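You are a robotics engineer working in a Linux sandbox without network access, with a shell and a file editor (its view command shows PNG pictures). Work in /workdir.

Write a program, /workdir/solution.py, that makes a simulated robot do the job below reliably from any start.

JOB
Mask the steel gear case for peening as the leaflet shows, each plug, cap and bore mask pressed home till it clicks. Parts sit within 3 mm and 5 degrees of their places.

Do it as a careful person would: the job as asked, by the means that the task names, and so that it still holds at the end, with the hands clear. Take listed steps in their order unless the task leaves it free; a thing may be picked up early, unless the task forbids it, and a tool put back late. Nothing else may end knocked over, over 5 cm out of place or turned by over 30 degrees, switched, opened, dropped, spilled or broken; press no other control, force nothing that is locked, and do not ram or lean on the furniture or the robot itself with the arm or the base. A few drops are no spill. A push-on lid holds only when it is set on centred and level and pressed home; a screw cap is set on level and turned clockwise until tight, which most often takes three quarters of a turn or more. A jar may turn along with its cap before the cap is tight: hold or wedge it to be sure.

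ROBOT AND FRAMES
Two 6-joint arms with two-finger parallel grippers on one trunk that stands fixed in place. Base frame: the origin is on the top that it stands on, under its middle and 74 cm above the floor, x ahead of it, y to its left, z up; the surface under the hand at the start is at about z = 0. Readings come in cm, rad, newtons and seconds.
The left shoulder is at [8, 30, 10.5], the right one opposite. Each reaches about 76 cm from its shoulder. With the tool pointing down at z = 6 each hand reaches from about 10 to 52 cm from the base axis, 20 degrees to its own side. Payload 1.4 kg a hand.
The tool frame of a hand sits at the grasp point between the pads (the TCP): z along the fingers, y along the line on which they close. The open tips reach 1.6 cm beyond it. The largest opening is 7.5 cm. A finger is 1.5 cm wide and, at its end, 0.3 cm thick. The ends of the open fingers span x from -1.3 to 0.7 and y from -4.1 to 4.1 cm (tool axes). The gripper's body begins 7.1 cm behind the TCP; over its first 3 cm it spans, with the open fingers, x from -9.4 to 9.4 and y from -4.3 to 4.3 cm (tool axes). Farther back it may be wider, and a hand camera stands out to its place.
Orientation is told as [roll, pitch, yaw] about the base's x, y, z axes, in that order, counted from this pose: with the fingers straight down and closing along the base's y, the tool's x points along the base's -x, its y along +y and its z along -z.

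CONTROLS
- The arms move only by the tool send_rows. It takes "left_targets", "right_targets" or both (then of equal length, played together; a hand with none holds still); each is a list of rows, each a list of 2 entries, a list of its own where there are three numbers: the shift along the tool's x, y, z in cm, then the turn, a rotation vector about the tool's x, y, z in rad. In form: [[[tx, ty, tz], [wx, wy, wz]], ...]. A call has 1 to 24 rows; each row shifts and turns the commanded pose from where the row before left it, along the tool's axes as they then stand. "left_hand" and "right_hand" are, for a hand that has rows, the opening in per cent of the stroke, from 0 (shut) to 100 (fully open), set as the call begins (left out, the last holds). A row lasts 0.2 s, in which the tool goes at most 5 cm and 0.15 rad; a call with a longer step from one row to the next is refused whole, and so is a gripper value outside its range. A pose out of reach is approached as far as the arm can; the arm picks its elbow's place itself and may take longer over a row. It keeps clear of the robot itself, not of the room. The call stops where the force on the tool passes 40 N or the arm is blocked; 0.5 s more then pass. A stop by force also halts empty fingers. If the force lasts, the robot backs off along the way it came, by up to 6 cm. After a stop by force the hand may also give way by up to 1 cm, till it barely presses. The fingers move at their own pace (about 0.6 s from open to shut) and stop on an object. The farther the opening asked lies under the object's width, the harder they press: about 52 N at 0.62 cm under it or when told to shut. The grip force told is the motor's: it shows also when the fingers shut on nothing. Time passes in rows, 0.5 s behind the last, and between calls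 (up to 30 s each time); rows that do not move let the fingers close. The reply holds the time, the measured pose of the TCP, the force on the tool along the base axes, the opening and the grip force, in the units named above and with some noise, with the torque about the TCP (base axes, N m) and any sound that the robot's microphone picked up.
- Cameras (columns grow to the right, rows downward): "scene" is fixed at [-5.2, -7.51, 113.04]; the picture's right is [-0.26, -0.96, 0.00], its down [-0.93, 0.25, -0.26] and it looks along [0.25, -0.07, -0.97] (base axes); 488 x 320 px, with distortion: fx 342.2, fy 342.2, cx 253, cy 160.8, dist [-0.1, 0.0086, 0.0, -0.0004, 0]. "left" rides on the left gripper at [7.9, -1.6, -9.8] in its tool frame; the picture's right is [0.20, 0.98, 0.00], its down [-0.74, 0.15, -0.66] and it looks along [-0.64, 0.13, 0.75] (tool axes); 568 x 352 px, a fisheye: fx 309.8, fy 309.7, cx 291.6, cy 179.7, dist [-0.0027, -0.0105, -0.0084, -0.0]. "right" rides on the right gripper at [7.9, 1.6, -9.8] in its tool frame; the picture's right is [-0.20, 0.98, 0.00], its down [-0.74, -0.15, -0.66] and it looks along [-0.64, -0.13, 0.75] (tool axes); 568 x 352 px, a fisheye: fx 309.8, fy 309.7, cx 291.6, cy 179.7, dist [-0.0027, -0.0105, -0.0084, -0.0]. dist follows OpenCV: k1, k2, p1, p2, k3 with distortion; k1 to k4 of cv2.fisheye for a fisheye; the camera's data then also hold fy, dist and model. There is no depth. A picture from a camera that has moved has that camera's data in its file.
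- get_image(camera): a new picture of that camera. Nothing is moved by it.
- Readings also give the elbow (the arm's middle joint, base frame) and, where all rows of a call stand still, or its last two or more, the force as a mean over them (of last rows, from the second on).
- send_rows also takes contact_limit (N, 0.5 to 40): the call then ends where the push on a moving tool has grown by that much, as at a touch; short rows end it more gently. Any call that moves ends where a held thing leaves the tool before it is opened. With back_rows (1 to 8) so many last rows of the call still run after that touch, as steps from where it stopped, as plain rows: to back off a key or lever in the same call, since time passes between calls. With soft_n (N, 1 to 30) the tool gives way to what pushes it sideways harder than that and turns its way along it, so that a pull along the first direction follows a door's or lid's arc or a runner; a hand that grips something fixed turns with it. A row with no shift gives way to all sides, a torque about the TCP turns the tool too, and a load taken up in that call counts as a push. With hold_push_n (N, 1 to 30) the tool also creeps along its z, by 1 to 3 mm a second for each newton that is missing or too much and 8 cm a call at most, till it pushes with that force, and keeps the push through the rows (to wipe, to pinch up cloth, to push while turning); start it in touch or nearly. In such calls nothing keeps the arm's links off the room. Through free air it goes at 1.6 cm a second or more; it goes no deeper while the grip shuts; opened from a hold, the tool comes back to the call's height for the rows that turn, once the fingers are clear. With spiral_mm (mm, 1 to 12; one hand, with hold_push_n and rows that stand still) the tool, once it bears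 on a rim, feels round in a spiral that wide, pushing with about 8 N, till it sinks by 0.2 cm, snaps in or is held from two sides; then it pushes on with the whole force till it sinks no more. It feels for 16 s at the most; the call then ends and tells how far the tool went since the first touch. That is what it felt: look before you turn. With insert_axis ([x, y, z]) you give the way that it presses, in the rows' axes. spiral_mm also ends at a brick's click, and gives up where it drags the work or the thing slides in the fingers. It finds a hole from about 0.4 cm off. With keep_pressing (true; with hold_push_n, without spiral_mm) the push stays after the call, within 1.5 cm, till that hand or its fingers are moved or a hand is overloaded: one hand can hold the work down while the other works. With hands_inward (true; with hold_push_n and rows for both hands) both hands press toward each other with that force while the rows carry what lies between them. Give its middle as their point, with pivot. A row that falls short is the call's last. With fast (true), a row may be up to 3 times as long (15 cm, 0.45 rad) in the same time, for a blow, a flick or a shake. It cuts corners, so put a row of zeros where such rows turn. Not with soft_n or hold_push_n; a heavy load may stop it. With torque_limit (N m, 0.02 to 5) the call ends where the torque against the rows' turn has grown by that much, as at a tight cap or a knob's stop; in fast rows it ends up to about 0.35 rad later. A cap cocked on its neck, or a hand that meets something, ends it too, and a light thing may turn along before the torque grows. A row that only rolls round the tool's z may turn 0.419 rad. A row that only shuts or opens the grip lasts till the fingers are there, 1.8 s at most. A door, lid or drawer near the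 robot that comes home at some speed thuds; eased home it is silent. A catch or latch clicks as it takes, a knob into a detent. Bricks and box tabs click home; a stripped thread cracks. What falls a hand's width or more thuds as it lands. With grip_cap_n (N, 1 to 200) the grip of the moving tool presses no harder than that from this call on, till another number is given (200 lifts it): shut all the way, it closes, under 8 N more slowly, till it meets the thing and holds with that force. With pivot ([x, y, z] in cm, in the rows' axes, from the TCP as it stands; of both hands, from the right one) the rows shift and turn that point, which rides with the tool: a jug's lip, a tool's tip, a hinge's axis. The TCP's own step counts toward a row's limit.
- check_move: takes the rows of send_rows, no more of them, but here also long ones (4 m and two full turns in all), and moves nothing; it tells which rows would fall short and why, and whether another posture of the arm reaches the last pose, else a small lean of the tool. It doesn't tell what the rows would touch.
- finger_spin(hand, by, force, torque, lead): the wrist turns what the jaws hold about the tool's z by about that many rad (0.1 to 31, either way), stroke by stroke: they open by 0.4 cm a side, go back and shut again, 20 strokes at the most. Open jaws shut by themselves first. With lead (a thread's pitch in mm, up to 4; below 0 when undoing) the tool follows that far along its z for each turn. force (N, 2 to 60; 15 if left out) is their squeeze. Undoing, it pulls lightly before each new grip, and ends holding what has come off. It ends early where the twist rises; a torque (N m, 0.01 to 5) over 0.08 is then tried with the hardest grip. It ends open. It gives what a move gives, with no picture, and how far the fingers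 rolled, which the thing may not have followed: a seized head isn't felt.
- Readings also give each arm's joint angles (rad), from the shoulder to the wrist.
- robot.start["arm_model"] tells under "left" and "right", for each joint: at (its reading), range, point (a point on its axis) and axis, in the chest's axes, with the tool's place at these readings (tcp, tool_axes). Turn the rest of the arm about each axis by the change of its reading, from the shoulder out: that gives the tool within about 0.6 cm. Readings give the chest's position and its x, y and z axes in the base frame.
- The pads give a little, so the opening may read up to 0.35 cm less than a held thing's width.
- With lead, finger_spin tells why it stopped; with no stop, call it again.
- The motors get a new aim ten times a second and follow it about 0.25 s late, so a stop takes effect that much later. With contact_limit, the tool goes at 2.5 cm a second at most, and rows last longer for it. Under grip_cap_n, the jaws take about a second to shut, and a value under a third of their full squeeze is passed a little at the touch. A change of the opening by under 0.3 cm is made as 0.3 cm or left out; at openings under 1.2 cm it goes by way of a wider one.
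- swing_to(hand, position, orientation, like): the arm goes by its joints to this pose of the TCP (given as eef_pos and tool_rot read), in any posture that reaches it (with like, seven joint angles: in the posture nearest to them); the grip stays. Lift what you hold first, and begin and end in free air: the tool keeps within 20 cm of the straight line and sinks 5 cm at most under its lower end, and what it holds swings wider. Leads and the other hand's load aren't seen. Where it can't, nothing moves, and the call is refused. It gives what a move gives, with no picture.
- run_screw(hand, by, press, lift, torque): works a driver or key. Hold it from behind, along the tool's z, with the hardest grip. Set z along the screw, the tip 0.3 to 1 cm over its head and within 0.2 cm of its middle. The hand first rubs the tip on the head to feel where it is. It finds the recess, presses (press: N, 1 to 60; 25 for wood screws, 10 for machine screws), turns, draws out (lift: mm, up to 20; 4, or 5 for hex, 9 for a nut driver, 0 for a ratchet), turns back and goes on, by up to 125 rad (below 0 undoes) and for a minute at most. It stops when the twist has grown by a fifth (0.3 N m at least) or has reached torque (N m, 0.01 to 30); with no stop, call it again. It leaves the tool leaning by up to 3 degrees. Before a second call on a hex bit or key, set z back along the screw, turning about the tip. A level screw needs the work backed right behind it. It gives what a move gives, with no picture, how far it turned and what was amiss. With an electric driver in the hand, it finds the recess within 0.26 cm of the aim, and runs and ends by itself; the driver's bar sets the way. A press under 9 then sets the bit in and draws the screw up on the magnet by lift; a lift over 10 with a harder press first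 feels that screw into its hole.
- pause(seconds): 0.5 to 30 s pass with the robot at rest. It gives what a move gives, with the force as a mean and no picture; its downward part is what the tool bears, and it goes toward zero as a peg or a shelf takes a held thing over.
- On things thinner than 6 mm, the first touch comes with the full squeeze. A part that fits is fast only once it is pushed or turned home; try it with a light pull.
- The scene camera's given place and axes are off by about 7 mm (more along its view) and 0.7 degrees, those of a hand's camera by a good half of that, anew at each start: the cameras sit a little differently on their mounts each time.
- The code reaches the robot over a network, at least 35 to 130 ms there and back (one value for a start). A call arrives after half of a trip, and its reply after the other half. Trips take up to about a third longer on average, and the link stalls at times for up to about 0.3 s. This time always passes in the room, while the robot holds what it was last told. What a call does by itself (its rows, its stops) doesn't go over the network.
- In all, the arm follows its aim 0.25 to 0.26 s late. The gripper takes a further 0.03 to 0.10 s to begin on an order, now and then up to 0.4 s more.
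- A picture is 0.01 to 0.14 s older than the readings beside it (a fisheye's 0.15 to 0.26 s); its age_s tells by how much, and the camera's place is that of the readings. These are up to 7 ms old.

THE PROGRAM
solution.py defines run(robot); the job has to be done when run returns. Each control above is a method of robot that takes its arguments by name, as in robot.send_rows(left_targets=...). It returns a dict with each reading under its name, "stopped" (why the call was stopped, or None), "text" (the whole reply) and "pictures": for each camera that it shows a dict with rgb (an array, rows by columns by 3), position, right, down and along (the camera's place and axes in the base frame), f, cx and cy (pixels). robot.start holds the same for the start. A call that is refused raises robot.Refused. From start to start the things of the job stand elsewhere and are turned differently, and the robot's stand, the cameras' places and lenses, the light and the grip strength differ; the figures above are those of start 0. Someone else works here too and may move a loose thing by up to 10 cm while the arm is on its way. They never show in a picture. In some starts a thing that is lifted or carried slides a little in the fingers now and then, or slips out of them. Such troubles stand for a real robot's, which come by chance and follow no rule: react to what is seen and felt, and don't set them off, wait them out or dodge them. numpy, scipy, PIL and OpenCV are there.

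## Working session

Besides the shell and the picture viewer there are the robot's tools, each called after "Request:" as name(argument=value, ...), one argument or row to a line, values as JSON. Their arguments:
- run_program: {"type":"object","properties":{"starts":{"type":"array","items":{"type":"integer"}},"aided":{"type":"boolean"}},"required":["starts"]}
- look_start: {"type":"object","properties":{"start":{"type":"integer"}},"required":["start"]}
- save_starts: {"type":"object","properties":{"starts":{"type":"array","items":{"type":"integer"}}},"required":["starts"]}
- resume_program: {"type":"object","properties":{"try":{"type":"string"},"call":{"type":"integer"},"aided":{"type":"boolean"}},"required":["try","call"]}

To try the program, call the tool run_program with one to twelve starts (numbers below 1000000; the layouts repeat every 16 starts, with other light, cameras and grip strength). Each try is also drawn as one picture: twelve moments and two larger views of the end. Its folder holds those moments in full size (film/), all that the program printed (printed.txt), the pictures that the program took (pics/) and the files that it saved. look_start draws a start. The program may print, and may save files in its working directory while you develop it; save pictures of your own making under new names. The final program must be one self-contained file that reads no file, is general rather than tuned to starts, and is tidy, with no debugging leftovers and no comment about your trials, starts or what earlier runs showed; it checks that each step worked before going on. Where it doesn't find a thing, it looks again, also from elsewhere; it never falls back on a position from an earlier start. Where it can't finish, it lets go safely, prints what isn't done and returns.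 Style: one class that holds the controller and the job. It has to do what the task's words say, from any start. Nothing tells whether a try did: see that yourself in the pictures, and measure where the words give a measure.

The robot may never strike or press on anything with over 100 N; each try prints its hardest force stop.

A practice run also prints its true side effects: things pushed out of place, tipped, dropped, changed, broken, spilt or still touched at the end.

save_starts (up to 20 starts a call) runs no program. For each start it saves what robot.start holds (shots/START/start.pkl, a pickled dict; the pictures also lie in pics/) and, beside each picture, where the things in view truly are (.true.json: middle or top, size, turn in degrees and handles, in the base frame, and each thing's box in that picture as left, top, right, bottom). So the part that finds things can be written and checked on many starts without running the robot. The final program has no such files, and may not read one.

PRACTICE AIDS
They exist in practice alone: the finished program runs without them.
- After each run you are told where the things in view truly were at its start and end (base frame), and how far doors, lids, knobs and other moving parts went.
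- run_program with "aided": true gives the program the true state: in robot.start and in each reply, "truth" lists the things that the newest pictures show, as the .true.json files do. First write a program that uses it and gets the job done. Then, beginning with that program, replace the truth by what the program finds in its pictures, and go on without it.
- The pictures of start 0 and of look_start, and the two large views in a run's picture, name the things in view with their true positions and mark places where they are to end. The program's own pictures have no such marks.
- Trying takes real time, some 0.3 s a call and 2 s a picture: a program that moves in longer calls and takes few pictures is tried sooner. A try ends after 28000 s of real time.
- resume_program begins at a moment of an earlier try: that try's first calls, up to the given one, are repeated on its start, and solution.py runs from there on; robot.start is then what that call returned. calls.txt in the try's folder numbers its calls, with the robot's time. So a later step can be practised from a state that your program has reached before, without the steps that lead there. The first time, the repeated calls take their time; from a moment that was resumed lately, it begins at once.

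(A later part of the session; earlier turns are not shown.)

```bash
cd /workdir && cat src/c_vision.py
```

```text
# ---------------------------------------------------------------- pictures

def make_view(picture):
    axes = Rotation.from_matrix(np.array([picture[name] for name in ("right", "down", "along")], float).T)
    return SimpleNamespace(rgb=np.asarray(picture["rgb"]), told=pose(picture["position"], axes.as_matrix()),
                           focal=np.array([picture["f"], picture.get("fy", picture["f"])], float),
                           centre=np.array([picture["cx"], picture["cy"]], float),
                           dist=np.array(picture.get("dist", np.zeros(5)), float),
                           fisheye=picture.get("model") == "fisheye")


def lens_gain(view, square):
    k = view.dist
    if view.fisheye:
        return 1 + square * (k[0] + square * (k[1] + square * (k[2] + square * k[3])))
    return 1 + square * (k[0] + square * (k[1] + square * k[4]))


def pixels(view, points):
    """Where points, given in the camera's frame, show in its picture."""
    off = np.hypot(points[..., 0], points[..., 1]) + 1e-9
    if view.fisheye:
        spread = np.minimum(np.arctan2(off, points[..., 2]), 1.25)
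    else:
        spread = np.minimum(off / np.maximum(points[..., 2], 1e-3), 1.5)
    return points[..., :2] * (spread * lens_gain(view, spread ** 2) / off)[..., None] * view.focal + view.centre


def project(view, points):
    return pixels(view, (np.asarray(points, float) - view.pose[:3, 3]) @ view.pose[:3, :3])


def rays(view, spots):
    """The directions, in the base frame, in which these pixels look."""
    flat = (np.asarray(spots, float) - view.centre) / view.focal
    seen = np.linalg.norm(flat, axis=-1, keepdims=True) + 1e-9
    spread = seen
    for _ in range(8):
        spread = np.minimum(seen / lens_gain(view, spread ** 2), 1.3)
    angle = spread if view.fisheye else np.arctan(spread)
    return np.concatenate([flat / seen * np.sin(angle), np.cos(angle)], -1) @ view.pose[:3, :3].T


def on_level(view, spots, height):
    """Where the rays of these pixels meet a level plane."""
    way = rays(view, spots)
    return view.pose[:3, 3] + way * ((height - view.pose[2, 3]) / np.minimum(way[..., 2], -1e-3))[..., None]


def inside(view, spots, border=0):
    size = np.array(view.rgb.shape[1::-1])
    return ((spots >= border) & (spots <= size - 1 - border)).all(-1)


def sample(image, spots):
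    if image.ndim == 3:
        return np.stack([sample(image[..., channel], spots) for channel in range(image.shape[2])], -1)
    return map_coordinates(image, [spots[..., 1], spots[..., 0]], output=np.float32, order=1, mode="nearest")


def fill_hull(mask, spots, value=1):
    hull = cv2.convexHull(np.round(np.clip(spots, -2000, 2000) * 8).astype(np.int32))
    cv2.fillConvexPoly(mask, hull, value, shift=3)


def grown(mask, by):
    return cv2.dilate(mask.astype(np.uint8), cv2.getStructuringElement(cv2.MORPH_ELLIPSE, (2 * by + 1,) * 2))


def slopes(view, blur):
    grey = cv2.GaussianBlur(np.sqrt(view.rgb.mean(2, dtype=np.float32) + 5), (0, 0), blur)
    return np.dstack([cv2.Sobel(grey, cv2.CV_32F, 1, 0), cv2.Sobel(grey, cv2.CV_32F, 0, 1)]) / 8


def edge_pixels(view, seen, points, ways):
    """Pixels and unit normals of a thing's edge points, for its pose in the camera's frame."""
    spots = pixels(view, carry(seen, points))
    along = unit(pixels(view, carry(seen, points + 0.01 * ways)) - spots)
    return spots, np.stack([along[:, 1], -along[:, 0]], -1)


def edge_match(slope, spots, normals, cap):
    """How much better the picture's edges run along the expected ones than across them, for each point."""
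    column = np.clip(np.round(spots[..., 0]).astype(int), 0, slope.shape[1] - 1)
    row = np.clip(np.round(spots[..., 1]).astype(int), 0, slope.shape[0] - 1)
    right, down = slope[row, column, 0], slope[row, column, 1]
    return (np.minimum(np.abs(right * normals[:, 0] + down * normals[:, 1]), cap)
            - np.minimum(np.abs(right * normals[:, 1] - down * normals[:, 0]), cap))


def fit_edges(view, seen, edges, strength, reaches, stiffness, expected=None):
    """Moves a thing's pose in the camera's frame till its edges lie on those of the picture.

    edges(pose) gives its edge points and their ways, strength(spots, normals, reach) how much of an edge
    shows at pixels along each normal (1 is a clear one). Stiffness holds the pose near the expected one.
    """
    expected = seen if expected is None else expected
    nudges = nudge(np.eye(6) * 1e-4)
    for reach in reaches:
        points, ways = edges(seen)
        spots, normals = edge_pixels(view, seen, points, ways)
        keep = inside(view, spots, 4)
        points, spots, normals = points[keep], spots[keep], normals[keep]
        if len(points) < 8:
            return None
        offsets = np.arange(-reach, reach + 0.01, 0.5)
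        shown = strength(spots[:, None] + normals[:, None] * offsets[:, None], normals[:, None], reach)
        best = (shown * (1 - 0.3 * (offsets / reach) ** 2)).argmax(1)
        middle, rows = np.clip(best, 1, len(offsets) - 2), np.arange(len(best))
        before, peak, after = (shown[rows, middle + k] for k in (-1, 0, 1))
        off = offsets[middle] + np.clip(0.25 * (before - after) / np.minimum(before - 2 * peak + after, -1e-6),
                                        -0.5, 0.5)
        trust = np.where((best == middle) & (peak > 0.2), np.minimum(peak, 1), 0)
        goal = spots + normals * off[:, None]
        for _ in range(4):
            spots = pixels(view, carry(seen, points))
            miss = ((goal - spots) * normals).sum(1)
            rates = ((pixels(view, carry(seen @ nudges, points)) - spots) * normals).sum(-1).T / 1e-4
            weight = trust / (1 + (miss / (0.25 * reach)) ** 2) / (0.4 * reach) ** 2
            firmness, pull = rates.T @ (rates * weight[:, None]), rates.T @ (miss * weight)
            step = np.linalg.solve(firmness + stiffness, pull + stiffness @ step_between(seen, expected))
            seen = seen @ nudge(step)
    hits = (trust > 0) & (np.abs(miss) < 0.9)
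    return SimpleNamespace(seen=seen, firmness=firmness, hits=int(hits.sum()),
                           share=hits.sum() / max(1, (shown.max(1) >= 0).sum()),
                           scatter=np.sqrt((trust * np.minimum(miss ** 2, 1)).sum() / max(trust.sum(), 1)))


def outline(view, seen, shape, squash=1.0):
    """The points that make the silhouette of a round part, which a grip may have squashed along its y."""
    circle, hulls = ring(36) * [1, squash, 1], []
    for piece in shape:
        corners = np.vstack([circle * radius + UP * height for height, radius in piece])
        spots = pixels(view, carry(seen, corners))
        order = cv2.convexHull(spots.astype(np.float32), returnPoints=False).ravel()
        hulls.append((corners[order], spots[order]))
    points, ways = [], []
    for corners, spots in hulls:
        corners, spots = np.vstack([corners, corners[:1]]), np.vstack([spots, spots[:1]])
        run = np.r_[0, np.cumsum(np.linalg.norm(np.diff(spots, axis=0), axis=1))]
        marks = np.linspace(0, run[-1], int(np.clip(run[-1] / 2, 8, 110)), endpoint=False)
        piece = np.clip(np.searchsorted(run, marks, side="right") - 1, 0, len(run) - 2)
        way = corners[piece + 1] - corners[piece]
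        here = corners[piece] + way * ((marks - run[piece]) / (np.diff(run)[piece] + 1e-9))[:, None]
        at, free = pixels(view, carry(seen, here)), np.ones(len(here), bool)
        for others, hull in hulls:
            if len(others) != len(corners) - 1 or not np.array_equal(others, corners[:-1]):
                side = unit(np.roll(hull, -1, 0) - hull)
                free &= (((at[:, None] - hull) * side[:, ::-1] * [1, -1]).sum(-1)).max(1) > 1.0
        points.append(here[free])
        ways.append(unit(way[free]))
    return np.vstack(points), np.vstack(ways)


def silhouette(view, place, shape, mask, corner=(0, 0), upper=np.inf):
    """Draws a part into a mask, or only so many cm of it from its top down."""
    for piece in shape:
        corners = carry(place, np.vstack([ring(16) * radius + UP * height for height, radius in piece]))
        fill_hull(mask, project(view, corners[corners[:, 2] > corners[:, 2].max() - upper]) - corner)
    return mask


def ramp(values, zero, one):
    return np.clip((values - zero) / (one - zero), 0, 1)


def near_mean(image, weights):
    """For each pixel, the weighted mean of the nearest pixels that have any weight."""
    total, weight = (sum(share * cv2.GaussianBlur(values[::4, ::4].astype(np.float32), (0, 0), blur)
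                         for share, blur in ((1, 3), (0.02, 14))) for values in (image * weights, weights))
    return cv2.resize((total + 1.2e-4) / (weight + 2e-4), image.shape[::-1])


def add_colours(view):
    """Says for each pixel how much it looks like each kind of part, with the bench's wood as the measure."""
    rgb = cv2.GaussianBlur(view.rgb.astype(np.float32), (0, 0), 0.6) + 1
    hue, depth, light = np.moveaxis(cv2.cvtColor(rgb[::4, ::4] / 256, cv2.COLOR_RGB2HSV), -1, 0)
    wooden = (hue > 22) & (hue < 42) & (depth > 0.3) & (depth < 0.68) & (light > 0.3) & (light < 0.98)
    view.tones = rgb.copy()
    if wooden.sum() > 2000:
        wood = np.median(rgb[::4, ::4][wooden] / rgb[::4, ::4, 1][wooden][:, None], 0)
        rgb *= (np.array([1.26, 1.0, 0.71]) / wood).astype(np.float32)
    hue, depth, light = np.moveaxis(cv2.cvtColor(rgb / 256, cv2.COLOR_RGB2HSV), -1, 0)
    hue = (hue + 60) % 360 - 60
    lit, redness = ramp(light, 0.06, 0.13), rgb[..., 0] / rgb[..., 1]
    view.wood = (redness < 1.48) & (hue > 21) & (hue < 50) & (depth > 0.26) & (depth < 0.72) & (light > 0.2)
    wood_light, wood_depth = (near_mean(image, view.wood * ramp(light, 0.3, 0.6)) for image in (light, depth))
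    white = ramp(light / wood_light, 0.7, 0.9) * ramp(depth / wood_depth, 0.7, 0.5)
    view.light = light
    view.like = {
        "red": ramp(hue, 19, 14) * ramp(hue, -40, -20) * ramp(depth, 0.45, 0.62) * lit,
        "orange": ramp(hue, 12, 17) * ramp(redness, 1.42, 1.58) * ramp(depth, 0.45, 0.55) * lit,
        "yellow": ramp(hue, 33, 38) * ramp(hue, 70, 60) * ramp(depth, 0.52, 0.7) * lit,
        "green": ramp(hue, 75, 100) * ramp(hue, 180, 160) * ramp(depth, 0.2, 0.38) * lit,
        "blue": ramp(hue, 190, 205) * ramp(hue, 260, 240) * ramp(depth, 0.25, 0.45) * ramp(light, 0.05, 0.12),
        "white": cv2.morphologyEx(white, cv2.MORPH_OPEN, np.ones((3, 3))),
    }
    view.coloured = sum(view.like[kind] for kind in ORDER if kind != "white") > 0.5


def hidden_by_fingers(view, points):
    """Whether a finger stands between the camera and these points."""
    trail = points[:, None] + unit(view.pose[:3, 3] - points)[:, None] * np.arange(0.1, 9, 0.14)[:, None]
    hidden = np.zeros(len(points), bool)
    for tool, gap in view.hands:
        if np.linalg.norm(points.mean(0) - tool[:3, 3]) < 12:
            hidden |= in_fingers(carry(np.linalg.inv(tool), trail), gap, 0.05).any(1)
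    return hidden


def part_strength(view, kind):
    """Edge strength for a part: a change of colour, with the part's own colour on the inner side only."""
    def strength(spots, normals, reach):
        outer, inner = (sample(view.tones, spots + by * normals) for by in (0.5, -0.5))
        change = np.linalg.norm((outer - inner) / (inner.mean(1, keepdims=True) + 12), axis=-1)
        if kind == "white":
            return change / 0.1
        inner, outer = (sample(view.like[kind], spots + by * normals) for by in (-2, 2.5))
        return change / 0.12 * ramp(inner, 0.1, 0.4) * ramp(outer, 0.95, 0.6)

    return strength


def track_part(view, kind, place, spread, span, squash=1.0):
    """Fits a part whose pose is roughly known. Spread: the doubt in cm across and along the view and in rad."""
    part, strength = PARTS[kind], part_strength(view, kind)
    from_base = np.linalg.inv(view.pose)

    def edges(seen):
        points, ways = outline(view, seen, part.shape, squash)
        shown = ~hidden_by_fingers(view, carry(view.pose @ seen, points))
        return points[shown], ways[shown]

    seen = expected = from_base @ place
    sight = unit(middle(seen, kind))
    points, ways = edges(seen)
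    if len(points) < 8 or not inside(view, pixels(view, middle(seen, kind)), 5):
        return None
    if span:
        spots, normals = edge_pixels(view, seen, points[::2], ways[::2])
        shifts = np.array(list(product(np.linspace(-span, span, 2 * int(span / 1.4) + 1), repeat=2)))
        score = np.minimum(strength(spots[:, None] + shifts, normals[:, None], 2), 1.5).mean(0)
        shift = shifts[(score * (1 - 0.2 * (shifts ** 2).sum(1) / span ** 2)).argmax()]
        way = rays(view, pixels(view, middle(seen, kind)) + shift) @ view.pose[:3, :3]
        seen = shifted(seen, (way - sight) * np.linalg.norm(middle(seen, kind)))
    to_middle = adjoint(pose(-UP * part.length / 2))
    sight = sight @ seen[:3, :3]
    stiffness = np.diag([spread[0] ** -2] * 3 + [spread[2] ** -2] * 2 + [1e4])
    stiffness[:3, :3] += np.outer(sight, sight) * (spread[1] ** -2 - spread[0] ** -2)
    fit = fit_edges(view, seen, edges, strength, (4, 3, 2, 2), to_middle.T @ stiffness @ to_middle, expected)
    if fit:
        fit.place = view.pose @ fit.seen
    return fit


def blobs(view, kind):
    """The patches of a kind's colour that are large enough for it: each one's place on the bench, and its pixels."""
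    part = PARTS[kind]
    count, labels, boxes, centres = cv2.connectedComponentsWithStats(
        ((view.like[kind] > 0.5) & ~view.blocked).astype(np.uint8))
    spots = on_level(view, centres, 1.6 if kind == "white" else min(part.radius, 1.2))
    sizes = boxes[:, 4] * ((spots - view.pose[:3, 3]) ** 2).sum(1) / view.focal.prod()
    usual = np.pi * part.radius ** 2 if part.lying is None else part.length * 2 * part.head * 0.85
    return [SimpleNamespace(spot=spots[k], centre=centres[k], mask=labels == k, size=sizes[k] / usual)
            for k in range(1, count) if boxes[k, 4] >= 5 and 0.25 < sizes[k] / usual < 3]


def resting_guesses(view, kind, blob, floors):
    """Poses in which a part may rest where the patch shows, the best match first."""
    part = PARTS[kind]
    tilts = [0] if part.lying is None else [part.lying, 0.85, np.pi - 0.85, np.pi, 0]
    reach = int(2.5 * np.sqrt(blob.mask.sum())) + 8
    corner = np.maximum(np.round(blob.centre).astype(int) - reach, 0)
    window = np.s_[corner[1]:corner[1] + 2 * reach, corner[0]:corner[0] + 2 * reach]
    shown, free = blob.mask[window], ~view.blocked[window]
    lit, guesses = 0.6 if kind == "white" else np.inf, []
    for floor, tilt in product(floors, tilts):
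        best = []
        for heading in np.radians(np.arange(0, 360 if 0 < tilt < np.pi else 1, 12)):
            place = pose(axes=turn(UP * heading) @ turn([0, tilt, 0]))
            height = floor - underside(place, kind) + middle(place, kind)[2]
            place, centre = shifted(place, -middle(place, kind)), blob.centre
            for _ in range(3):
                moved = shifted(place, on_level(view, centre, height))
                drawn = (silhouette(view, moved, part.shape, np.zeros(shown.shape, np.uint8), corner, lit) > 0) & free
                if drawn.any():
                    centre = centre + blob.centre - corner - np.argwhere(drawn).mean(0)[::-1]
            best.append(((drawn & shown).sum() / (drawn | shown).sum(), moved))
        usual = tilt == part.lying or (tilt == 0 and kind in ("green", "orange", "white"))
        guesses += [SimpleNamespace(match=match, place=place, odd=(not usual) + 0.5 * (floor > 0))
                    for match, place in sorted(best, key=lambda guess: -guess[0])[:1]]
    return sorted(guesses, key=lambda guess: 0.04 * guess.odd - guess.match)


def slid(view, place, point, rise):
    """A part's pose when it is moved along the line of sight to one of its points, so that it rises by so much."""
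    sight = point - view.pose[:3, 3]
    return shifted(place, sight * rise / sight[2])


def flipped(place, kind):
    return place @ pose(UP * PARTS[kind].length, DOWN)


def cap_evidence(view, kind, place, squash=1.0):
    """How strongly a picture says that a cap lies as given (above zero) or the other way round (below zero).

    The closed end has bevelled corners. The open end is darker in its middle than on its rim.
    """
    facing = unit(view.pose[:3, 3] - middle(place, kind)) @ place[:3, 2]
    fits = [track_part(view, kind, tried, (0.4, 0.3, 0.1), 0, squash) for tried in (place, flipped(place, kind))]
    if None in fits:
        return 0.0
    tones = []
    for radii, percent in (((0.12, 0.24, 0.33), 15), ((PARTS[kind].head - 0.13,), 20)):
        points = carry(fits[int(facing > 0)].place, np.vstack([ring(24) * [r, r * squash, 0] for r in radii]))
        points = points[~hidden_by_fingers(view, points)]
        tones.append(np.percentile(sample(view.light, project(view, points)), percent) if len(points) else 1.0)
    closed = np.clip((tones[0] / (tones[1] + 1e-3) - 0.88) / 0.08, -4, 2) * ramp(abs(facing), 0.2, 0.4)
    bevel = 12 * (fits[1].scatter - fits[0].scatter) * ramp(abs(facing), 0.75, 0.55)
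    return (np.sign(facing) * closed + bevel) * ramp(max(fit.share for fit in fits), 0.55, 0.85)


def case_strength(view, covered):
    by_blur = {}

    def strength(spots, normals, reach):
        if reach not in by_blur:
            by_blur[reach] = slopes(view, 0.4 + 0.16 * reach)
        across = np.abs((sample(by_blur[reach], spots) * normals).sum(-1)) / 0.6
        return np.where(sample(covered, spots[:, spots.shape[1] // 2])[:, None] > 0.5, -1, across)

    return strength


def search_case(view, seen, filled, covered):
    """The case's pose in a hand camera's frame, when the camera's own pose is off by centimetres."""
    points, ways = (array[::2] for array in case_edges(filled))
    slope = slopes(view, 2.0) * (1 - covered[..., None])
    shifts = np.array(list(product(range(-48, 49, 3), repeat=2)))
    best = (-np.inf,)
    for rise, yaw in product((-1.6, -0.8, 0, 0.8, 1.6), (-0.05, 0, 0.05)):
        tried = seen @ pose(UP * rise, turn(UP * yaw))
        spots, normals = edge_pixels(view, tried, points, ways)
        keep = inside(view, spots)
        score = edge_match(slope, spots[keep] + shifts[:, None], normals[keep], 0.3).sum(1)
        if keep.any() and score.max() > best[0]:
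            best = (score.max(), tried, spots[keep], shifts[score.argmax()])
    if len(best) == 1:
        return seen
    _, tried, spots, shift = best
    before, after = (rays(view, at) @ view.pose[:3, :3] for at in (spots, spots + shift))
    return pose(axes=Rotation.align_vectors(after, before)[0].as_matrix()) @ tried


def find_case_from_above(view, filled):
    """The best place for the case in the scene picture, and how much it stands out from any other place."""
    cell, half = 0.3, 56
    xs, ys = np.arange(-5, 72, cell), np.arange(-80, 62, cell)
    spots = project(view, np.stack(np.meshgrid(xs, ys, [BOSS_TOP], indexing="ij"), -1)[:, :, 0])
    above = SimpleNamespace(rgb=sample(view.rgb.astype(np.float32), spots))
    slope = slopes(above, 0.9) * inside(view, spots)[..., None]
    steep = np.linalg.norm(slope, axis=-1) + 1e-6
    doubled = (slope[..., 1] + 1j * slope[..., 0]) ** 2 / steep ** 2 * np.minimum(steep, 0.5)
    points, ways = case_edges(filled)
    yaws, scores = np.radians(np.arange(0, 360, 2.5)), []
    for yaw in yaws:
        row, column = (np.round(points @ turn(UP * yaw).T / cell).astype(int)[:, :2] + half).T
        pattern = np.zeros((2 * half + 1,) * 2, complex)
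        pattern[row, column] = -((ways[:, 0] + 1j * ways[:, 1]) * np.exp(1j * yaw)) ** 2 / len(points)
        scores.append(sum(cv2.filter2D(side(doubled).astype(np.float32), -1, side(pattern).astype(np.float32),
                                       borderType=cv2.BORDER_CONSTANT) for side in (np.real, np.imag)))
    scores = np.array(scores)
    yaw, row, column = np.unravel_index(scores.argmax(), scores.shape)
    elsewhere = np.hypot(xs[:, None] - xs[row], ys - ys[column]) > 6
    return pose([xs[row], ys[column], 0], turn(UP * yaws[yaw])), scores.max() / scores.max(0)[elsewhere].max()
```

```bash
cd /workdir && cat src/d_plan.py
```

```text
# ---------------------------------------------------------------- ways to hold a part

# A part's head is held at this angle to the fingers: the push then runs through the wrist, and the foot shows.
SLANT = 0.22
CELL = 0.25
GRID = np.stack(np.meshgrid(np.arange(-8, 74, CELL), np.arange(-92, 70, CELL), [0.0], indexing="ij"), -1)[:, :, 0]
HALF_TURN = pose(axes=turn(UP * np.pi))
HEADINGS = turn(np.radians(np.arange(0, 360, 10))[:, None] * UP)


def cells(points):
    index = np.round((points[..., :2] - GRID[0, 0, :2]) / CELL).astype(int)
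    return np.clip(index[..., 0], 0, GRID.shape[0] - 1), np.clip(index[..., 1], 0, GRID.shape[1] - 1)


def raise_disc(heights, centre, radius, top):
    (first_x, last_x), (first_y, last_y) = cells(np.array([centre - radius, centre + radius]))
    window = np.s_[first_x:last_x + 1, first_y:last_y + 1]
    within = np.linalg.norm(GRID[window][..., :2] - centre[:2], axis=-1) <= radius
    heights[window] = np.maximum(heights[window], top * within)


def backed(tools, by):
    return tools @ pose(-UP * by)


def reach(hand, points):
    """How far points lie from a hand's shoulder, seen from above."""
    return np.hypot(points[..., 0] - 6, points[..., 1] - 30 * SIDE[hand])


def loose_part(kind, spot, worth, place=None):
    """A part on the bench. worth: how surely it is there. heading: the summed evidence of where its head points."""
    return SimpleNamespace(kind=kind, spot=spot, worth=worth, place=place, fails=0,
                           heading=np.zeros(3) if place is None else 2 * place[:3, 2])


def head_hold(kind, take):
    """A part's pose in the tool's frame when its head is held and its foot points ahead."""
    return pose([MIDDLE, 0, TIP], turn([0, SLANT, 0])) @ pose(UP * (PARTS[kind].length - take), DOWN)


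def way_in(kind):
    """How far a part goes into or onto its seat."""
    return BOSSES[kind][2] - BOSS_TOP if PARTS[kind].is_cap else 1.0


def centred(grip, kind):
    """A part's pose in the tool's frame once the pads have squared it between them, if they hold it by its sides."""
    if abs(grip[1, 2]) > 0.5:
        return grip
    axes = axes_from(grip[:3, 2] * [1, 0, 1], np.cross([0, 1, 0], grip[:3, 2]))
    return pose(middle(grip, kind) * [1, 0, 1] - axes[:, 2] * PARTS[kind].length / 2, axes)


def rests(grip, kind):
    """Poses, on the bench at the origin, in which to set down a held part: the most useful ones first."""
    place, part = pose(axes=DOWN) @ grip, PARTS[kind]
    axis = place[:3, 2]
    if part.lying is None or (part.is_cap and axis[2] > 0.9):
        tilts = [0]
    else:
        tilts = [part.lying, 0.7, np.pi - 0.85, 0, np.pi]
    for tilt in tilts:
        wanted = unit(axis * [1, 1, 0] + [1e-6, 0, 0]) * np.sin(tilt) + UP * np.cos(tilt)
        across = np.cross(axis, wanted)
        rest = pose(axes=turn(unit(across) * np.arctan2(np.linalg.norm(across), axis @ wanted)) @ place[:3, :3])
        yield shifted(rest, -middle(rest, kind) * [1, 1, 0] - UP * underside(rest, kind))


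def grips(kind, place):
    """Ways to take a part that rests in this pose, each with the tool's pose, the opening, its use and its cost.

    The use is "fit" where the part can go straight to its seat, "pass" where the other hand can take
    its head, and "move" where it can only be put down elsewhere.
    """
    part, axis, found = PARTS[kind], place[:3, 2], []
    floor = underside(place, kind) + 0.12

    def add(use, axes, anchor, tool_x, depth, width, cost):
        for spare in (0.9, 0.45):
            tools = pose(anchor - axes @ [tool_x, 0, TIP - depth], axes)
            tips = list(product((FINGER[-1, 1], EDGE), np.array([-1, 1]) * ((width + spare) / 2 + 0.27), [TIP]))
            back = np.maximum(floor - carry(tools, tips)[..., 2].min(-1), 0) / -axes[:, 2, 2]
            keep = depth - back > 0.28
            found.append(SimpleNamespace(tools=backed(tools, back[:, None])[keep], gap=width + spare, use=use,
                                         cost=(cost + 0.15 * (spare < 0.9))[keep]))

    if abs(axis[2]) > 0.9:
        top = along(place, part.length * (axis[2] > 0))
        width = 2 * part.head + 0.4 if axis[2] > 0 else 2 * part.radius
        down = -UP if abs(axis[2]) > 0.985 else -axis * np.sign(axis[2])
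        for slant in SLANT + np.array([0, -0.15, 0.15, -0.3, 0.35, -0.55, -0.8]):
            use = "fit" if axis[2] > 0 and abs(slant - SLANT) < 0.32 else "move"
            add(use, axes_from(down, HEADINGS[:, 0]) @ turn([0, -slant, 0]), top + 0.6 * down, 0.0,
                part.take - 0.6 + 0.4 * part.is_cap, width, np.full(len(HEADINGS), abs(slant - SLANT)))
        return found
    level = unit(axis * [1, 1, 0])
    leans, cants = np.array(list(product(np.arange(-0.75, 0.76, 0.125), (0, -0.1, 0.1, -0.2, 0.2, -0.3, 0.3)))).T
    leaning = turn(cants[:, None] * [1, 0, 0]) @ turn(leans[:, None] * [0, 1, 0])
    cost = 0.2 * np.abs(leans) + 0.6 * np.abs(cants)
    axes = axes_from(-UP, level) @ leaning
    ahead = np.arcsin(axes[:, :, 2] @ axis)
    clear = (ahead > -0.12) & (ahead < 0.8)
    add("pass", axes[clear], along(place, part.give), EDGE, 0.75, 2 * part.radius, cost[clear])
    for sign in (1, -1):
        add("move", axes_from(-UP, sign * level) @ leaning, along(place, part.length / 2 if part.is_cap else 2.2),
            0.0, 0.75, 2 * part.radius, cost)
        for angle in np.radians([20, 35, 70, 90, 110, 145, 160]):
            across = part.length * np.sin(angle) + 2 * part.head * abs(np.cos(angle)) + 0.3
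            add("move", axes_from(-UP, sign * turn(UP * angle) @ level) @ leaning, middle(place, kind),
                0.0, 0.75, across, cost + 0.25 + 0.3 * abs(np.sin(2 * angle)))
    return found


def taker_poses(place, giver, kind, take):
    """The two poses in which a hand holds a part's head with its fingers across those of the giver."""
    across = giver[..., :3, 1]
    crossed = np.stack([axes_from(place[..., :3, 2], sign * across) for sign in (1, -1)])
    return pose(place[..., :3, 3], crossed) @ np.linalg.inv(head_hold(kind, take))


def blocked_by_hand(view, tool, gap):
    """The pixels of a hand camera's picture that its own gripper fills."""
    mask = np.zeros(view.rgb.shape[:2], np.uint8)
    for finger in finger_points(gap):
        for piece in (finger[:, 2] > -1.3, finger[:, 2] < -1.1):
            fill_hull(mask, project(view, carry(tool, finger[piece])))
    fill_hull(mask, project(view, carry(tool, list(product((-9.4, 1.5), (-5.5, 0, 5.5), (-5.2, -7.1))))))
    return mask
```

```bash
cd /workdir && sed -n 1,380p src/e_job.py
```

```text
# ---------------------------------------------------------------- the controller and the job

STILL = [[0.0, 0.0, 0.0], [0.0, 0.0, 0.0]]
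PARKED = np.array([0.7, -0.35, 2.1, 1.3, 0.0, 0.0])
STANDOFF = 3.5
# Farther out the arm is less exact, and a part is first brought nearer in a grip that forgives more.
EASY_REACH = 44
# The foot is aimed from so far over its seat, and then sent so far into it, which the soft arm turns into a light push.
HOVER, DIP = 0.8, 1.6
# The parts are of rubber, and keep their shape only in a light grip.
LIGHT_GRIP, FULL_GRIP = 12, 200
# Where to aim beside a seat's middle, try after try: along and across the way that the camera looks.
SEARCH = [(0, 0), (0, 0), (0, 0), (0.1, 0), (-0.1, 0), (0, 0.09), (0, -0.09)]
# A dying wobble frees a joint of its friction, and leaves it at its aim.
WOBBLE = 3 * np.sin(np.arange(1, 17) * np.pi / 2) * np.linspace(15 / 16, 0, 16)
SHOULDER, PITCH, SWAY = np.eye(6)[[1, 3, 4]]
# Three circles of the wrist, which help a part over the rim of its seat.
ROCKING = (np.tile(ring(7), (3, 1))[:, :2] @ [0.035 * PITCH, 0.05 * SWAY]) * np.sin(np.linspace(0.15, np.pi, 21))[:, None]
ERROR_SPREAD = np.array([0.035] * 6 + [0.02] * 4 + [0.5] * 3 + [0.008] * 3)


def rows_through(tools):
    return [[step[:3].tolist(), step[3:].tolist()] for step in step_between(tools[:-1], tools[1:])]


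def ranked(scores, most=40):
    """The indices of the best scores, best first, without those that are ruled out."""
    return [index for index in np.argsort(-scores)[:most] if scores[index] > -np.inf]


class Masker:
    """Finds the case and the parts, turns each part upright and presses it home.

    A step that does not work raises RuntimeError; the job then puts down what it holds and tries again.
    """

    def __init__(self, robot):
        self.robot = robot
        self.now = robot.start
        self.random = np.random.default_rng(0)
        self.lens = {hand: make_view(robot.start["pictures"][hand]) for hand in SIDE}
        self.told_mount = {hand: np.linalg.inv(self.read_pose(hand)) @ self.lens[hand].told for hand in SIDE}
        self.errors = {hand: np.zeros(16) for hand in SIDE}
        self.slack = {hand: np.zeros(6) for hand in SIDE}
        self.held = {hand: None for hand in SIDE}
        self.finger_fits = {}
        self.case_fits = []
        self.case = self.case_from_above = None
        self.filled = set()
        self.parts = []
        self.bare = np.zeros(GRID.shape[:2], bool)
        self.meetings = {}
        self.clicks = 0
        self.map_bench()

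    # ------------------------------------------------------------ readings

    def read_pose(self, hand):
        axes = Rotation.from_euler("xyz", self.now[hand + "_tool_rot"]).as_matrix() @ DOWN
        return pose(self.now[hand + "_eef_pos"], axes)

    def joints(self, hand):
        return joints_for(SIDE[hand], self.read_pose(hand))

    def gap(self, hand):
        return self.now[hand + "_finger_gap"]

    def tool_at(self, hand, joints, errors=None):
        """Where the tool truly is at these readings of the joints."""
        errors = self.errors[hand] if errors is None else errors
        return arm_shape(SIDE[hand], joints + joint_error(SIDE[hand], joints, errors))[0]

    def tool(self, hand):
        return self.tool_at(hand, self.joints(hand))

    def joints_to(self, hand, tool):
        """The readings of the joints at which the tool truly has this pose."""
        true = joints = joints_for(SIDE[hand], tool)
        for _ in range(2):
            joints = true - joint_error(SIDE[hand], joints, self.errors[hand])
        return joints

    def room(self, hand, tools):
        """How far the arm is from a joint's stop or the post between the arms; below zero where it is out of reach."""
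        true = joints_for(SIDE[hand], tools)
        joints = true - self.errors[hand][:6]
        _, shoulder, _, wrist = arm_shape(SIDE[hand], true)
        post = np.min([np.linalg.norm((shoulder + share * (wrist - shoulder))[..., :2], axis=-1)
                       for share in (0.6, 0.8, 1.0)], 0)
        return np.min([(joints - JOINT_LOW).min(-1), (JOINT_HIGH - joints).min(-1), true[..., 2] - JOINT_LOW[2],
                       (post - 6.5) / 20], 0)

    @staticmethod
    def from_body(hand, tools):
        """How far the hand at these poses stays from the axes of its shoulder and of the post."""
        points = carry(tools, hand_points(3)[-50:])
        return np.minimum(reach(hand, points), 2 + np.linalg.norm(points[..., :2], axis=-1)).min(-1)

    def allowed(self, hand, tool):
        """Whether the robot, which keeps clear of its own body, lets a hand take this pose."""
        if self.from_body(hand, tool) > 12:
            return True
        way = arm_shape(SIDE[hand], np.linspace(self.joints(hand), self.joints_to(hand, tool), 4))[0]
        return "no clear posture" not in self.robot.check_move(**{hand + "_targets": rows_through(way)})["text"]

    def mount(self, hand, errors=None):
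        return self.told_mount[hand] @ nudge((self.errors[hand] if errors is None else errors)[10:])

    # ------------------------------------------------------------ free space

    def map_bench(self):
        """Takes all that was never seen to be bare wood as standing there: low, or rising away from the robot."""
        taken = ~self.bare
        if self.case is not None:
            taken &= ~self.on_case(GRID, 1.0)
        taken = cv2.morphologyEx(taken.astype(np.uint8), cv2.MORPH_OPEN, np.ones((9, 9), np.uint8))
        far = cv2.morphologyEx(taken * (GRID[..., 0] > 42), cv2.MORPH_CLOSE, np.ones((25, 25), np.uint8))
        far = cv2.morphologyEx(far, cv2.MORPH_OPEN, np.ones((33, 33), np.uint8))
        self.low = 1.6 * grown(taken, 1)
        self.tall = np.minimum(1.5 * CELL * np.cumsum(grown(far, 4), axis=0), 28)
        raise_disc(self.tall, np.zeros(3), 4.8, 100)
        for side in SIDE.values():
            raise_disc(self.tall, np.array([6.0, 30.0 * side, 0]), 4.5, 14)

    def on_case(self, points, margin):
        return (np.abs((points - self.case[:3, 3]) @ self.case[:3, :2]) < np.array(PLATE[:2]) + margin).all(-1)

    def heights(self, without=None, low=True):
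        """How high things stand on each cell of the bench."""
        heights = np.maximum(self.tall, self.low * low)
        if self.case is None:
            return np.maximum(heights, 6)
        heights = np.maximum(heights, PLATE[2] * self.on_case(GRID, 0.1))
        for index, (kind, _, _) in enumerate(SEATS):
            seat, part = seat_place(self.case, index), PARTS[kind]
            raise_disc(heights, seat[:3, 3], BOSSES[kind][0] + 0.1, BOSS_TOP)
            top = seat[2, 3] + part.length if index in self.filled else BOSSES[kind][2]
            raise_disc(heights, seat[:3, 3], part.head + 0.2, top)
        for other in self.parts:
            if other is not without and low:
                part = PARTS[other.kind]
                raise_disc(heights, other.spot, max(part.radius, 1.3), other.spot[2] + 0.8)
                if part.lying is None:
                    raise_disc(heights, other.spot, 1.5, part.length)
        return heights

    @staticmethod
    def clearance(heights, tools, points):
        """How far the lowest of these points of the hand stays above what stands under it."""
        points = carry(tools, points)
        return (points[..., 2] - heights[cells(points)]).min(-1)

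    def load_points(self, hand):
        held = self.held[hand]
        points = hand_points(self.gap(hand))
        return points if held is None else np.vstack([points, carry(held.grip, part_points(held.kind))])

    def apart(self, hand, tools):
        """The distance between this hand at these poses and the other hand where it is."""
        other = carry(self.tool(OTHER[hand]), self.load_points(OTHER[hand]))
        return cKDTree(other).query(carry(tools, self.load_points(hand)))[0].min(-1)

    # ------------------------------------------------------------ moving

    def call(self, control, **arguments):
        """Runs a control of the robot, and takes note of what clicks home, pops out or slips from a hand."""
        self.now = getattr(self.robot, control)(**arguments)
        heard = str(self.now.get("heard"))
        self.clicks += "snap" in heard or "click" in heard
        if "pop" in heard and self.filled:
            tips = np.array([along(self.tool(hand), TIP) for hand in SIDE])
            self.unseat(min(range(len(SEATS)),
                            key=lambda seat: np.linalg.norm(tips - seat_place(self.case, seat)[:3, 3], axis=1).min()))
        for hand, held in self.held.items():
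            if held and self.gap(hand) < 0.25:
                self.held[hand] = None
                self.parts.append(loose_part(held.kind, self.tool(hand)[:3, 3] * [1, 1, 0] + UP * 0.8, 0.5))
                raise RuntimeError(f"the {NAMES[held.kind]} slipped out of the {hand} hand")
        return self.now

    def unseat(self, seat):
        """Takes the part of a seat as lying loose in it."""
        if seat in self.filled:
            self.filled.remove(seat)
            kind, place = SEATS[seat][0], shifted(seat_place(self.case, seat), UP * 0.15)
            self.parts.append(loose_part(kind, middle(place, kind), 1.5, place))

    def jog(self, hand, changes, **options):
        """Changes the aims of an arm's joints, row by row; returns why it was stopped, if it was."""
        aims = arm_shape(SIDE[hand], self.joints(hand) + self.slack[hand] + np.vstack([np.zeros(6), changes]))[0]
        rows = rows_through(aims)
        for first in range(0, len(rows), 24):
            stopped = self.call("send_rows", **{hand + "_targets": rows[first:first + 24]}, **options)["stopped"]
            if stopped:
                self.slack[hand] = np.zeros(6)
                return stopped
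        return None

    def follow(self, hand, path, **options):
        """Runs the arm through joint readings that lie close together, leading each joint by its friction."""
        start = self.joints(hand)
        aims = path + JOINT_FRICTION * np.clip((path[-1] - np.vstack([start, path])[-2]) / 0.0015, -1, 1)
        stopped = self.jog(hand, aims - start - self.slack[hand], **options)
        if not stopped:
            self.note_slack(hand, start, aims[-1])
        return stopped

    def note_slack(self, hand, start, aim):
        """Keeps track of how far each joint's aim lies ahead of it within its friction."""
        moved = self.joints(hand) - start
        within = np.clip(aim - self.joints(hand), -JOINT_FRICTION, JOINT_FRICTION)
        self.slack[hand] = np.where(np.abs(moved) > 0.002, np.sign(moved) * JOINT_FRICTION, within)

    def glide(self, hand, goal, pace=1.5, **options):
        """Moves the tool in a straight line, by about pace cm a row; returns why it was stopped, if it was."""
        start = self.tool(hand)
        step = step_between(start, goal)
        count = int(max(np.linalg.norm(step[:3]) / pace, np.linalg.norm(step[3:]) / 0.09)) + 1
        shares = np.arange(1, count + 1)[:, None] / count
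        return self.follow(hand, self.joints_to(hand, start @ nudge(shares * step)), **options)

    def settle(self, hand, goal, point, within, tries=3):
        """Moves up to a pose and corrects till a point that rides with the tool is within so much of its place."""
        for _ in range(tries):
            miss = (carry(self.tool(hand), [point]) - carry(goal, [point]))[0] @ goal[:3, :3]
            if np.linalg.norm(miss / within) < 1:
                return
            if self.glide(hand, goal):
                raise RuntimeError(f"the {hand} hand met something")

    def withdraw(self, hand, goal):
        """Moves away from the work, also where the first move only takes a push off or is cut short."""
        for _ in range(3):
            if np.linalg.norm(self.tool(hand)[:3, 3] - goal[:3, 3]) > 1:
                self.glide(hand, goal)

    def ease(self, hand):
        """Takes the push off a hand, by aiming the arm at where it is."""
        self.swing(hand, self.joints(hand))

    def swing(self, hand, joints):
        start, goal = self.joints(hand), arm_shape(SIDE[hand], joints)[0]
        try:
            stopped = self.call("swing_to", hand=hand, position=goal[:3, 3].tolist(),
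                                orientation=Rotation.from_matrix(goal[:3, :3] @ DOWN).as_euler("xyz").tolist())["stopped"]
            self.note_slack(hand, start, joints)
        except self.robot.Refused:
            count = int(np.abs(joints - start).sum() / 0.1) + 1
            stopped = self.follow(hand, np.linspace(start, joints, count + 1)[1:])
        if stopped or np.linalg.norm(self.read_pose(hand)[:3, 3] - goal[:3, 3]) > 2.5:
            raise RuntimeError(f"the {hand} arm did not get through: {stopped}")

    def travel(self, hand, goal, alone=True):
        """Takes the tool to a pose by the first route that keeps clear of the bench and of the other hand."""
        if alone:
            self.park(OTHER[hand])
        start, end = self.joints(hand), self.joints_to(hand, goal)
        routes = [[]] + [route for lift in np.outer((0.2, 0.45), [0, -1, 0, 0, 0, 0])
                         for route in ([start + lift], [end + lift], [start + lift, end + lift])]
        tucked = [np.r_[joints[0], PARKED[1:5], joints[5]] for joints in (start, end)]
        routes += [tucked[:1], tucked[1:], tucked]
        detours = self.random.normal((start + end) / 2 - 0.3 * SHOULDER, [0.3, 0.3, 0.3, 0.3, 0.3, 0.8], (40, 6))
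        routes += [[joints] for joints in np.clip(detours, JOINT_LOW + 0.1, JOINT_HIGH - 0.1)]
        heights, points, best = self.heights(), self.load_points(hand), (-np.inf,)
        for route in routes:
            stops = [start] + route + [end]
            path = np.vstack([np.linspace(*leg, 30) for leg in zip(stops, stops[1:])])
            if np.abs(joints_for(SIDE[hand], arm_shape(SIDE[hand], path)[0]) - path).max() > 0.01:
                continue  # The wrist would pass over the shoulder.
            tools, spare = self.tool_at(hand, path), np.inf
            for space, wanted in ((self.clearance(heights, tools, points), 2.5), (self.apart(hand, tools), 5.0)):
                way = np.linalg.norm(tools[:, None, :3, 3] - tools[[0, -1], :3, 3], axis=-1)
                spare = min(spare, (space - np.minimum(wanted, (space[[0, -1]] - 0.5 + 0.1 * way).min(1))).min())
            if spare > best[0]:
                best = (spare, stops)
            if spare >= 0:
                break
        if best[0] < -1.5:
            raise RuntimeError(f"no free way for the {hand} hand")
        for before, stop in zip(best[1], best[1][1:]):
            for joints in np.linspace(before, stop, int(abs(stop[0] - before[0]) / 1.5) + 2)[1:]:
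                self.swing(hand, joints)

    def park(self, hand):
        joints = PARKED * [SIDE[hand], 1, 1, 1, 1, 1]
        if np.abs(self.joints(hand) - joints).max() > 0.15:
            self.travel(hand, self.tool_at(hand, joints), alone=False)

    def set_gap(self, hand, gap):
        if abs(self.gap(hand) - gap) > 0.2:
            self.call("send_rows", **{hand + "_targets": [STILL], hand + "_hand": float(100 * gap / STROKE)})

    def squeeze(self, hand, force):
        self.call("send_rows", **{hand + "_targets": [STILL] * 4, hand + "_hand": 0}, grip_cap_n=force)

    def shut(self, hand, kind, place, use):
        """Grips a part that is in this pose, for one of the uses that grips() names."""
        self.squeeze(hand, LIGHT_GRIP)
        if self.gap(hand) < 0.25:
            raise RuntimeError(f"the {hand} hand shut on nothing")
        grip = centred(np.linalg.inv(self.tool(hand)) @ place, kind)
        self.held[hand] = SimpleNamespace(kind=kind, grip=grip, taken=grip, use=use, tries=0)

    def squash(self, hand):
        """The width of the held part between the fingers, as a share of its own."""
        held = self.held[hand]
        radius = PARTS[held.kind].head if held.use == "fit" else PARTS[held.kind].foot
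        return (self.gap(hand) + PAD_GIVE) / (2 * radius)

    def release(self, hand, least=0.0):
        self.held[hand] = None
        self.set_gap(hand, max(self.gap(hand) + 1.3, least))

    # ------------------------------------------------------------ looking

    def look(self, camera):
        self.call("pause", seconds=0.5)
        view = make_view(self.robot.get_image(camera=camera)["pictures"][camera])
        view.camera, view.readings = camera, {hand: (self.joints(hand), self.gap(hand)) for hand in SIDE}
        add_colours(view)
        return self.place_camera(view)

    def place_camera(self, view):
        """Gives a picture its camera's true pose, as far as known, and the pixels that the robot itself fills."""
        view.hands = [(self.tool_at(hand, joints), gap) for hand, (joints, gap) in view.readings.items()]
        view.pose, blocked = view.told, np.zeros(view.rgb.shape[:2], np.uint8)
        if view.camera in SIDE:
            joints, gap = view.readings[view.camera]
            view.tool = self.tool_at(view.camera, joints)
            view.pose = view.tool @ self.mount(view.camera)
            blocked = blocked_by_hand(view, view.tool, gap)
        view.blocked = grown(blocked, 2) > 0
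        return view

    def shows(self, hand, tools, points):
        """Which points of the bench a hand's camera shows from each of these poses, and from how far."""
        lens, cameras = self.lens[hand], tools @ self.mount(hand)
        lens.pose = self.mount(hand)
        free = grown(blocked_by_hand(lens, np.eye(4), self.gap(hand)), 8) == 0
        seen = carry(np.linalg.inv(cameras), points)
        spots = pixels(lens, seen)
        column, row = np.moveaxis(np.clip(spots, 0, np.array(free.shape[::-1]) - 1).astype(int), -1, 0)
        return inside(lens, spots, 14) & free[row, column], np.linalg.norm(seen, axis=-1)

    def lookouts(self, hand):
        """A fresh set of poses high over the bench that this arm reaches."""
        low, high = np.array([[-1.7, -0.7, 1.0, -0.6, -0.7, -1.8], [1.7, 0.7, 2.7, 1.4, 0.7, 1.8]])
        tools = self.tool_at(hand, self.random.uniform(low, high, (9000, 6)))
        x, y, z = tools[:, :3, 3].T
        tools = tools[(tools[:, 2, 2] < -0.5) & (z > 9) & (z < 28) & (x > 12) & (y * SIDE[hand] > -10) & (abs(y) < 58)]
        return tools[self.clearance(self.heights(), tools, hand_points(STROKE)) > 4][:700]

    def aim_at(self, hand, point, distance, chance):
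        """A pose from which the camera looks down on a point, clear of the fingers; None if there is none."""
        lens = self.lens[hand]
        lens.pose = self.mount(hand)
        sight = rays(lens, lens.centre * [1, 0.45])
        leans = turn(list(product((0, -0.3, 0.3), np.arange(-0.75, 0.76, 0.25), [0])))
        axes = (HEADINGS[:, None] @ DOWN @ leans).reshape(-1, 3, 3)
        tools = pose(point - axes @ (lens.pose[:3, 3] + distance * sight), axes)
        room = self.room(hand, tools)
        fine = (room > 0.05) & (self.clearance(self.heights(), tools, hand_points(self.gap(hand))) > 2.5)
        score = (np.minimum(room, 0.3) - 2 * (axes @ sight)[:, 2] + chance * self.random.random(len(tools))
                 - 0.02 * np.abs(joints_for(SIDE[hand], tools)[:, 3:] - [1.0, 0, 0]).sum(1)
                 + 0.05 * np.minimum(self.from_body(hand, tools), 10))
        return next((tool for tool in tools[ranked(np.where(fine, score, -np.inf))] if self.allowed(hand, tool)), None)

    # ------------------------------------------------------------ finding the case and the arms' errors

    def see_fingers(self, view):
        hand, slope = view.camera, {}

        def strength(spots, normals, reach):
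            slope.setdefault(reach, slopes(view, min(2.0, 0.5 + 0.15 * reach)))
            return (sample(slope[reach], spots) * normals).sum(-1) / 0.8

        edges = finger_edges(view.readings[hand][1])
        seen = np.linalg.inv(self.mount(hand))
        stiffness = adjoint(seen).T @ np.diag(ERROR_SPREAD[10:] ** -2.0) @ adjoint(seen)
        fit = fit_edges(view, seen, lambda _: edges, strength, (22, 14, 8, 5, 3, 2, 2), stiffness)
```

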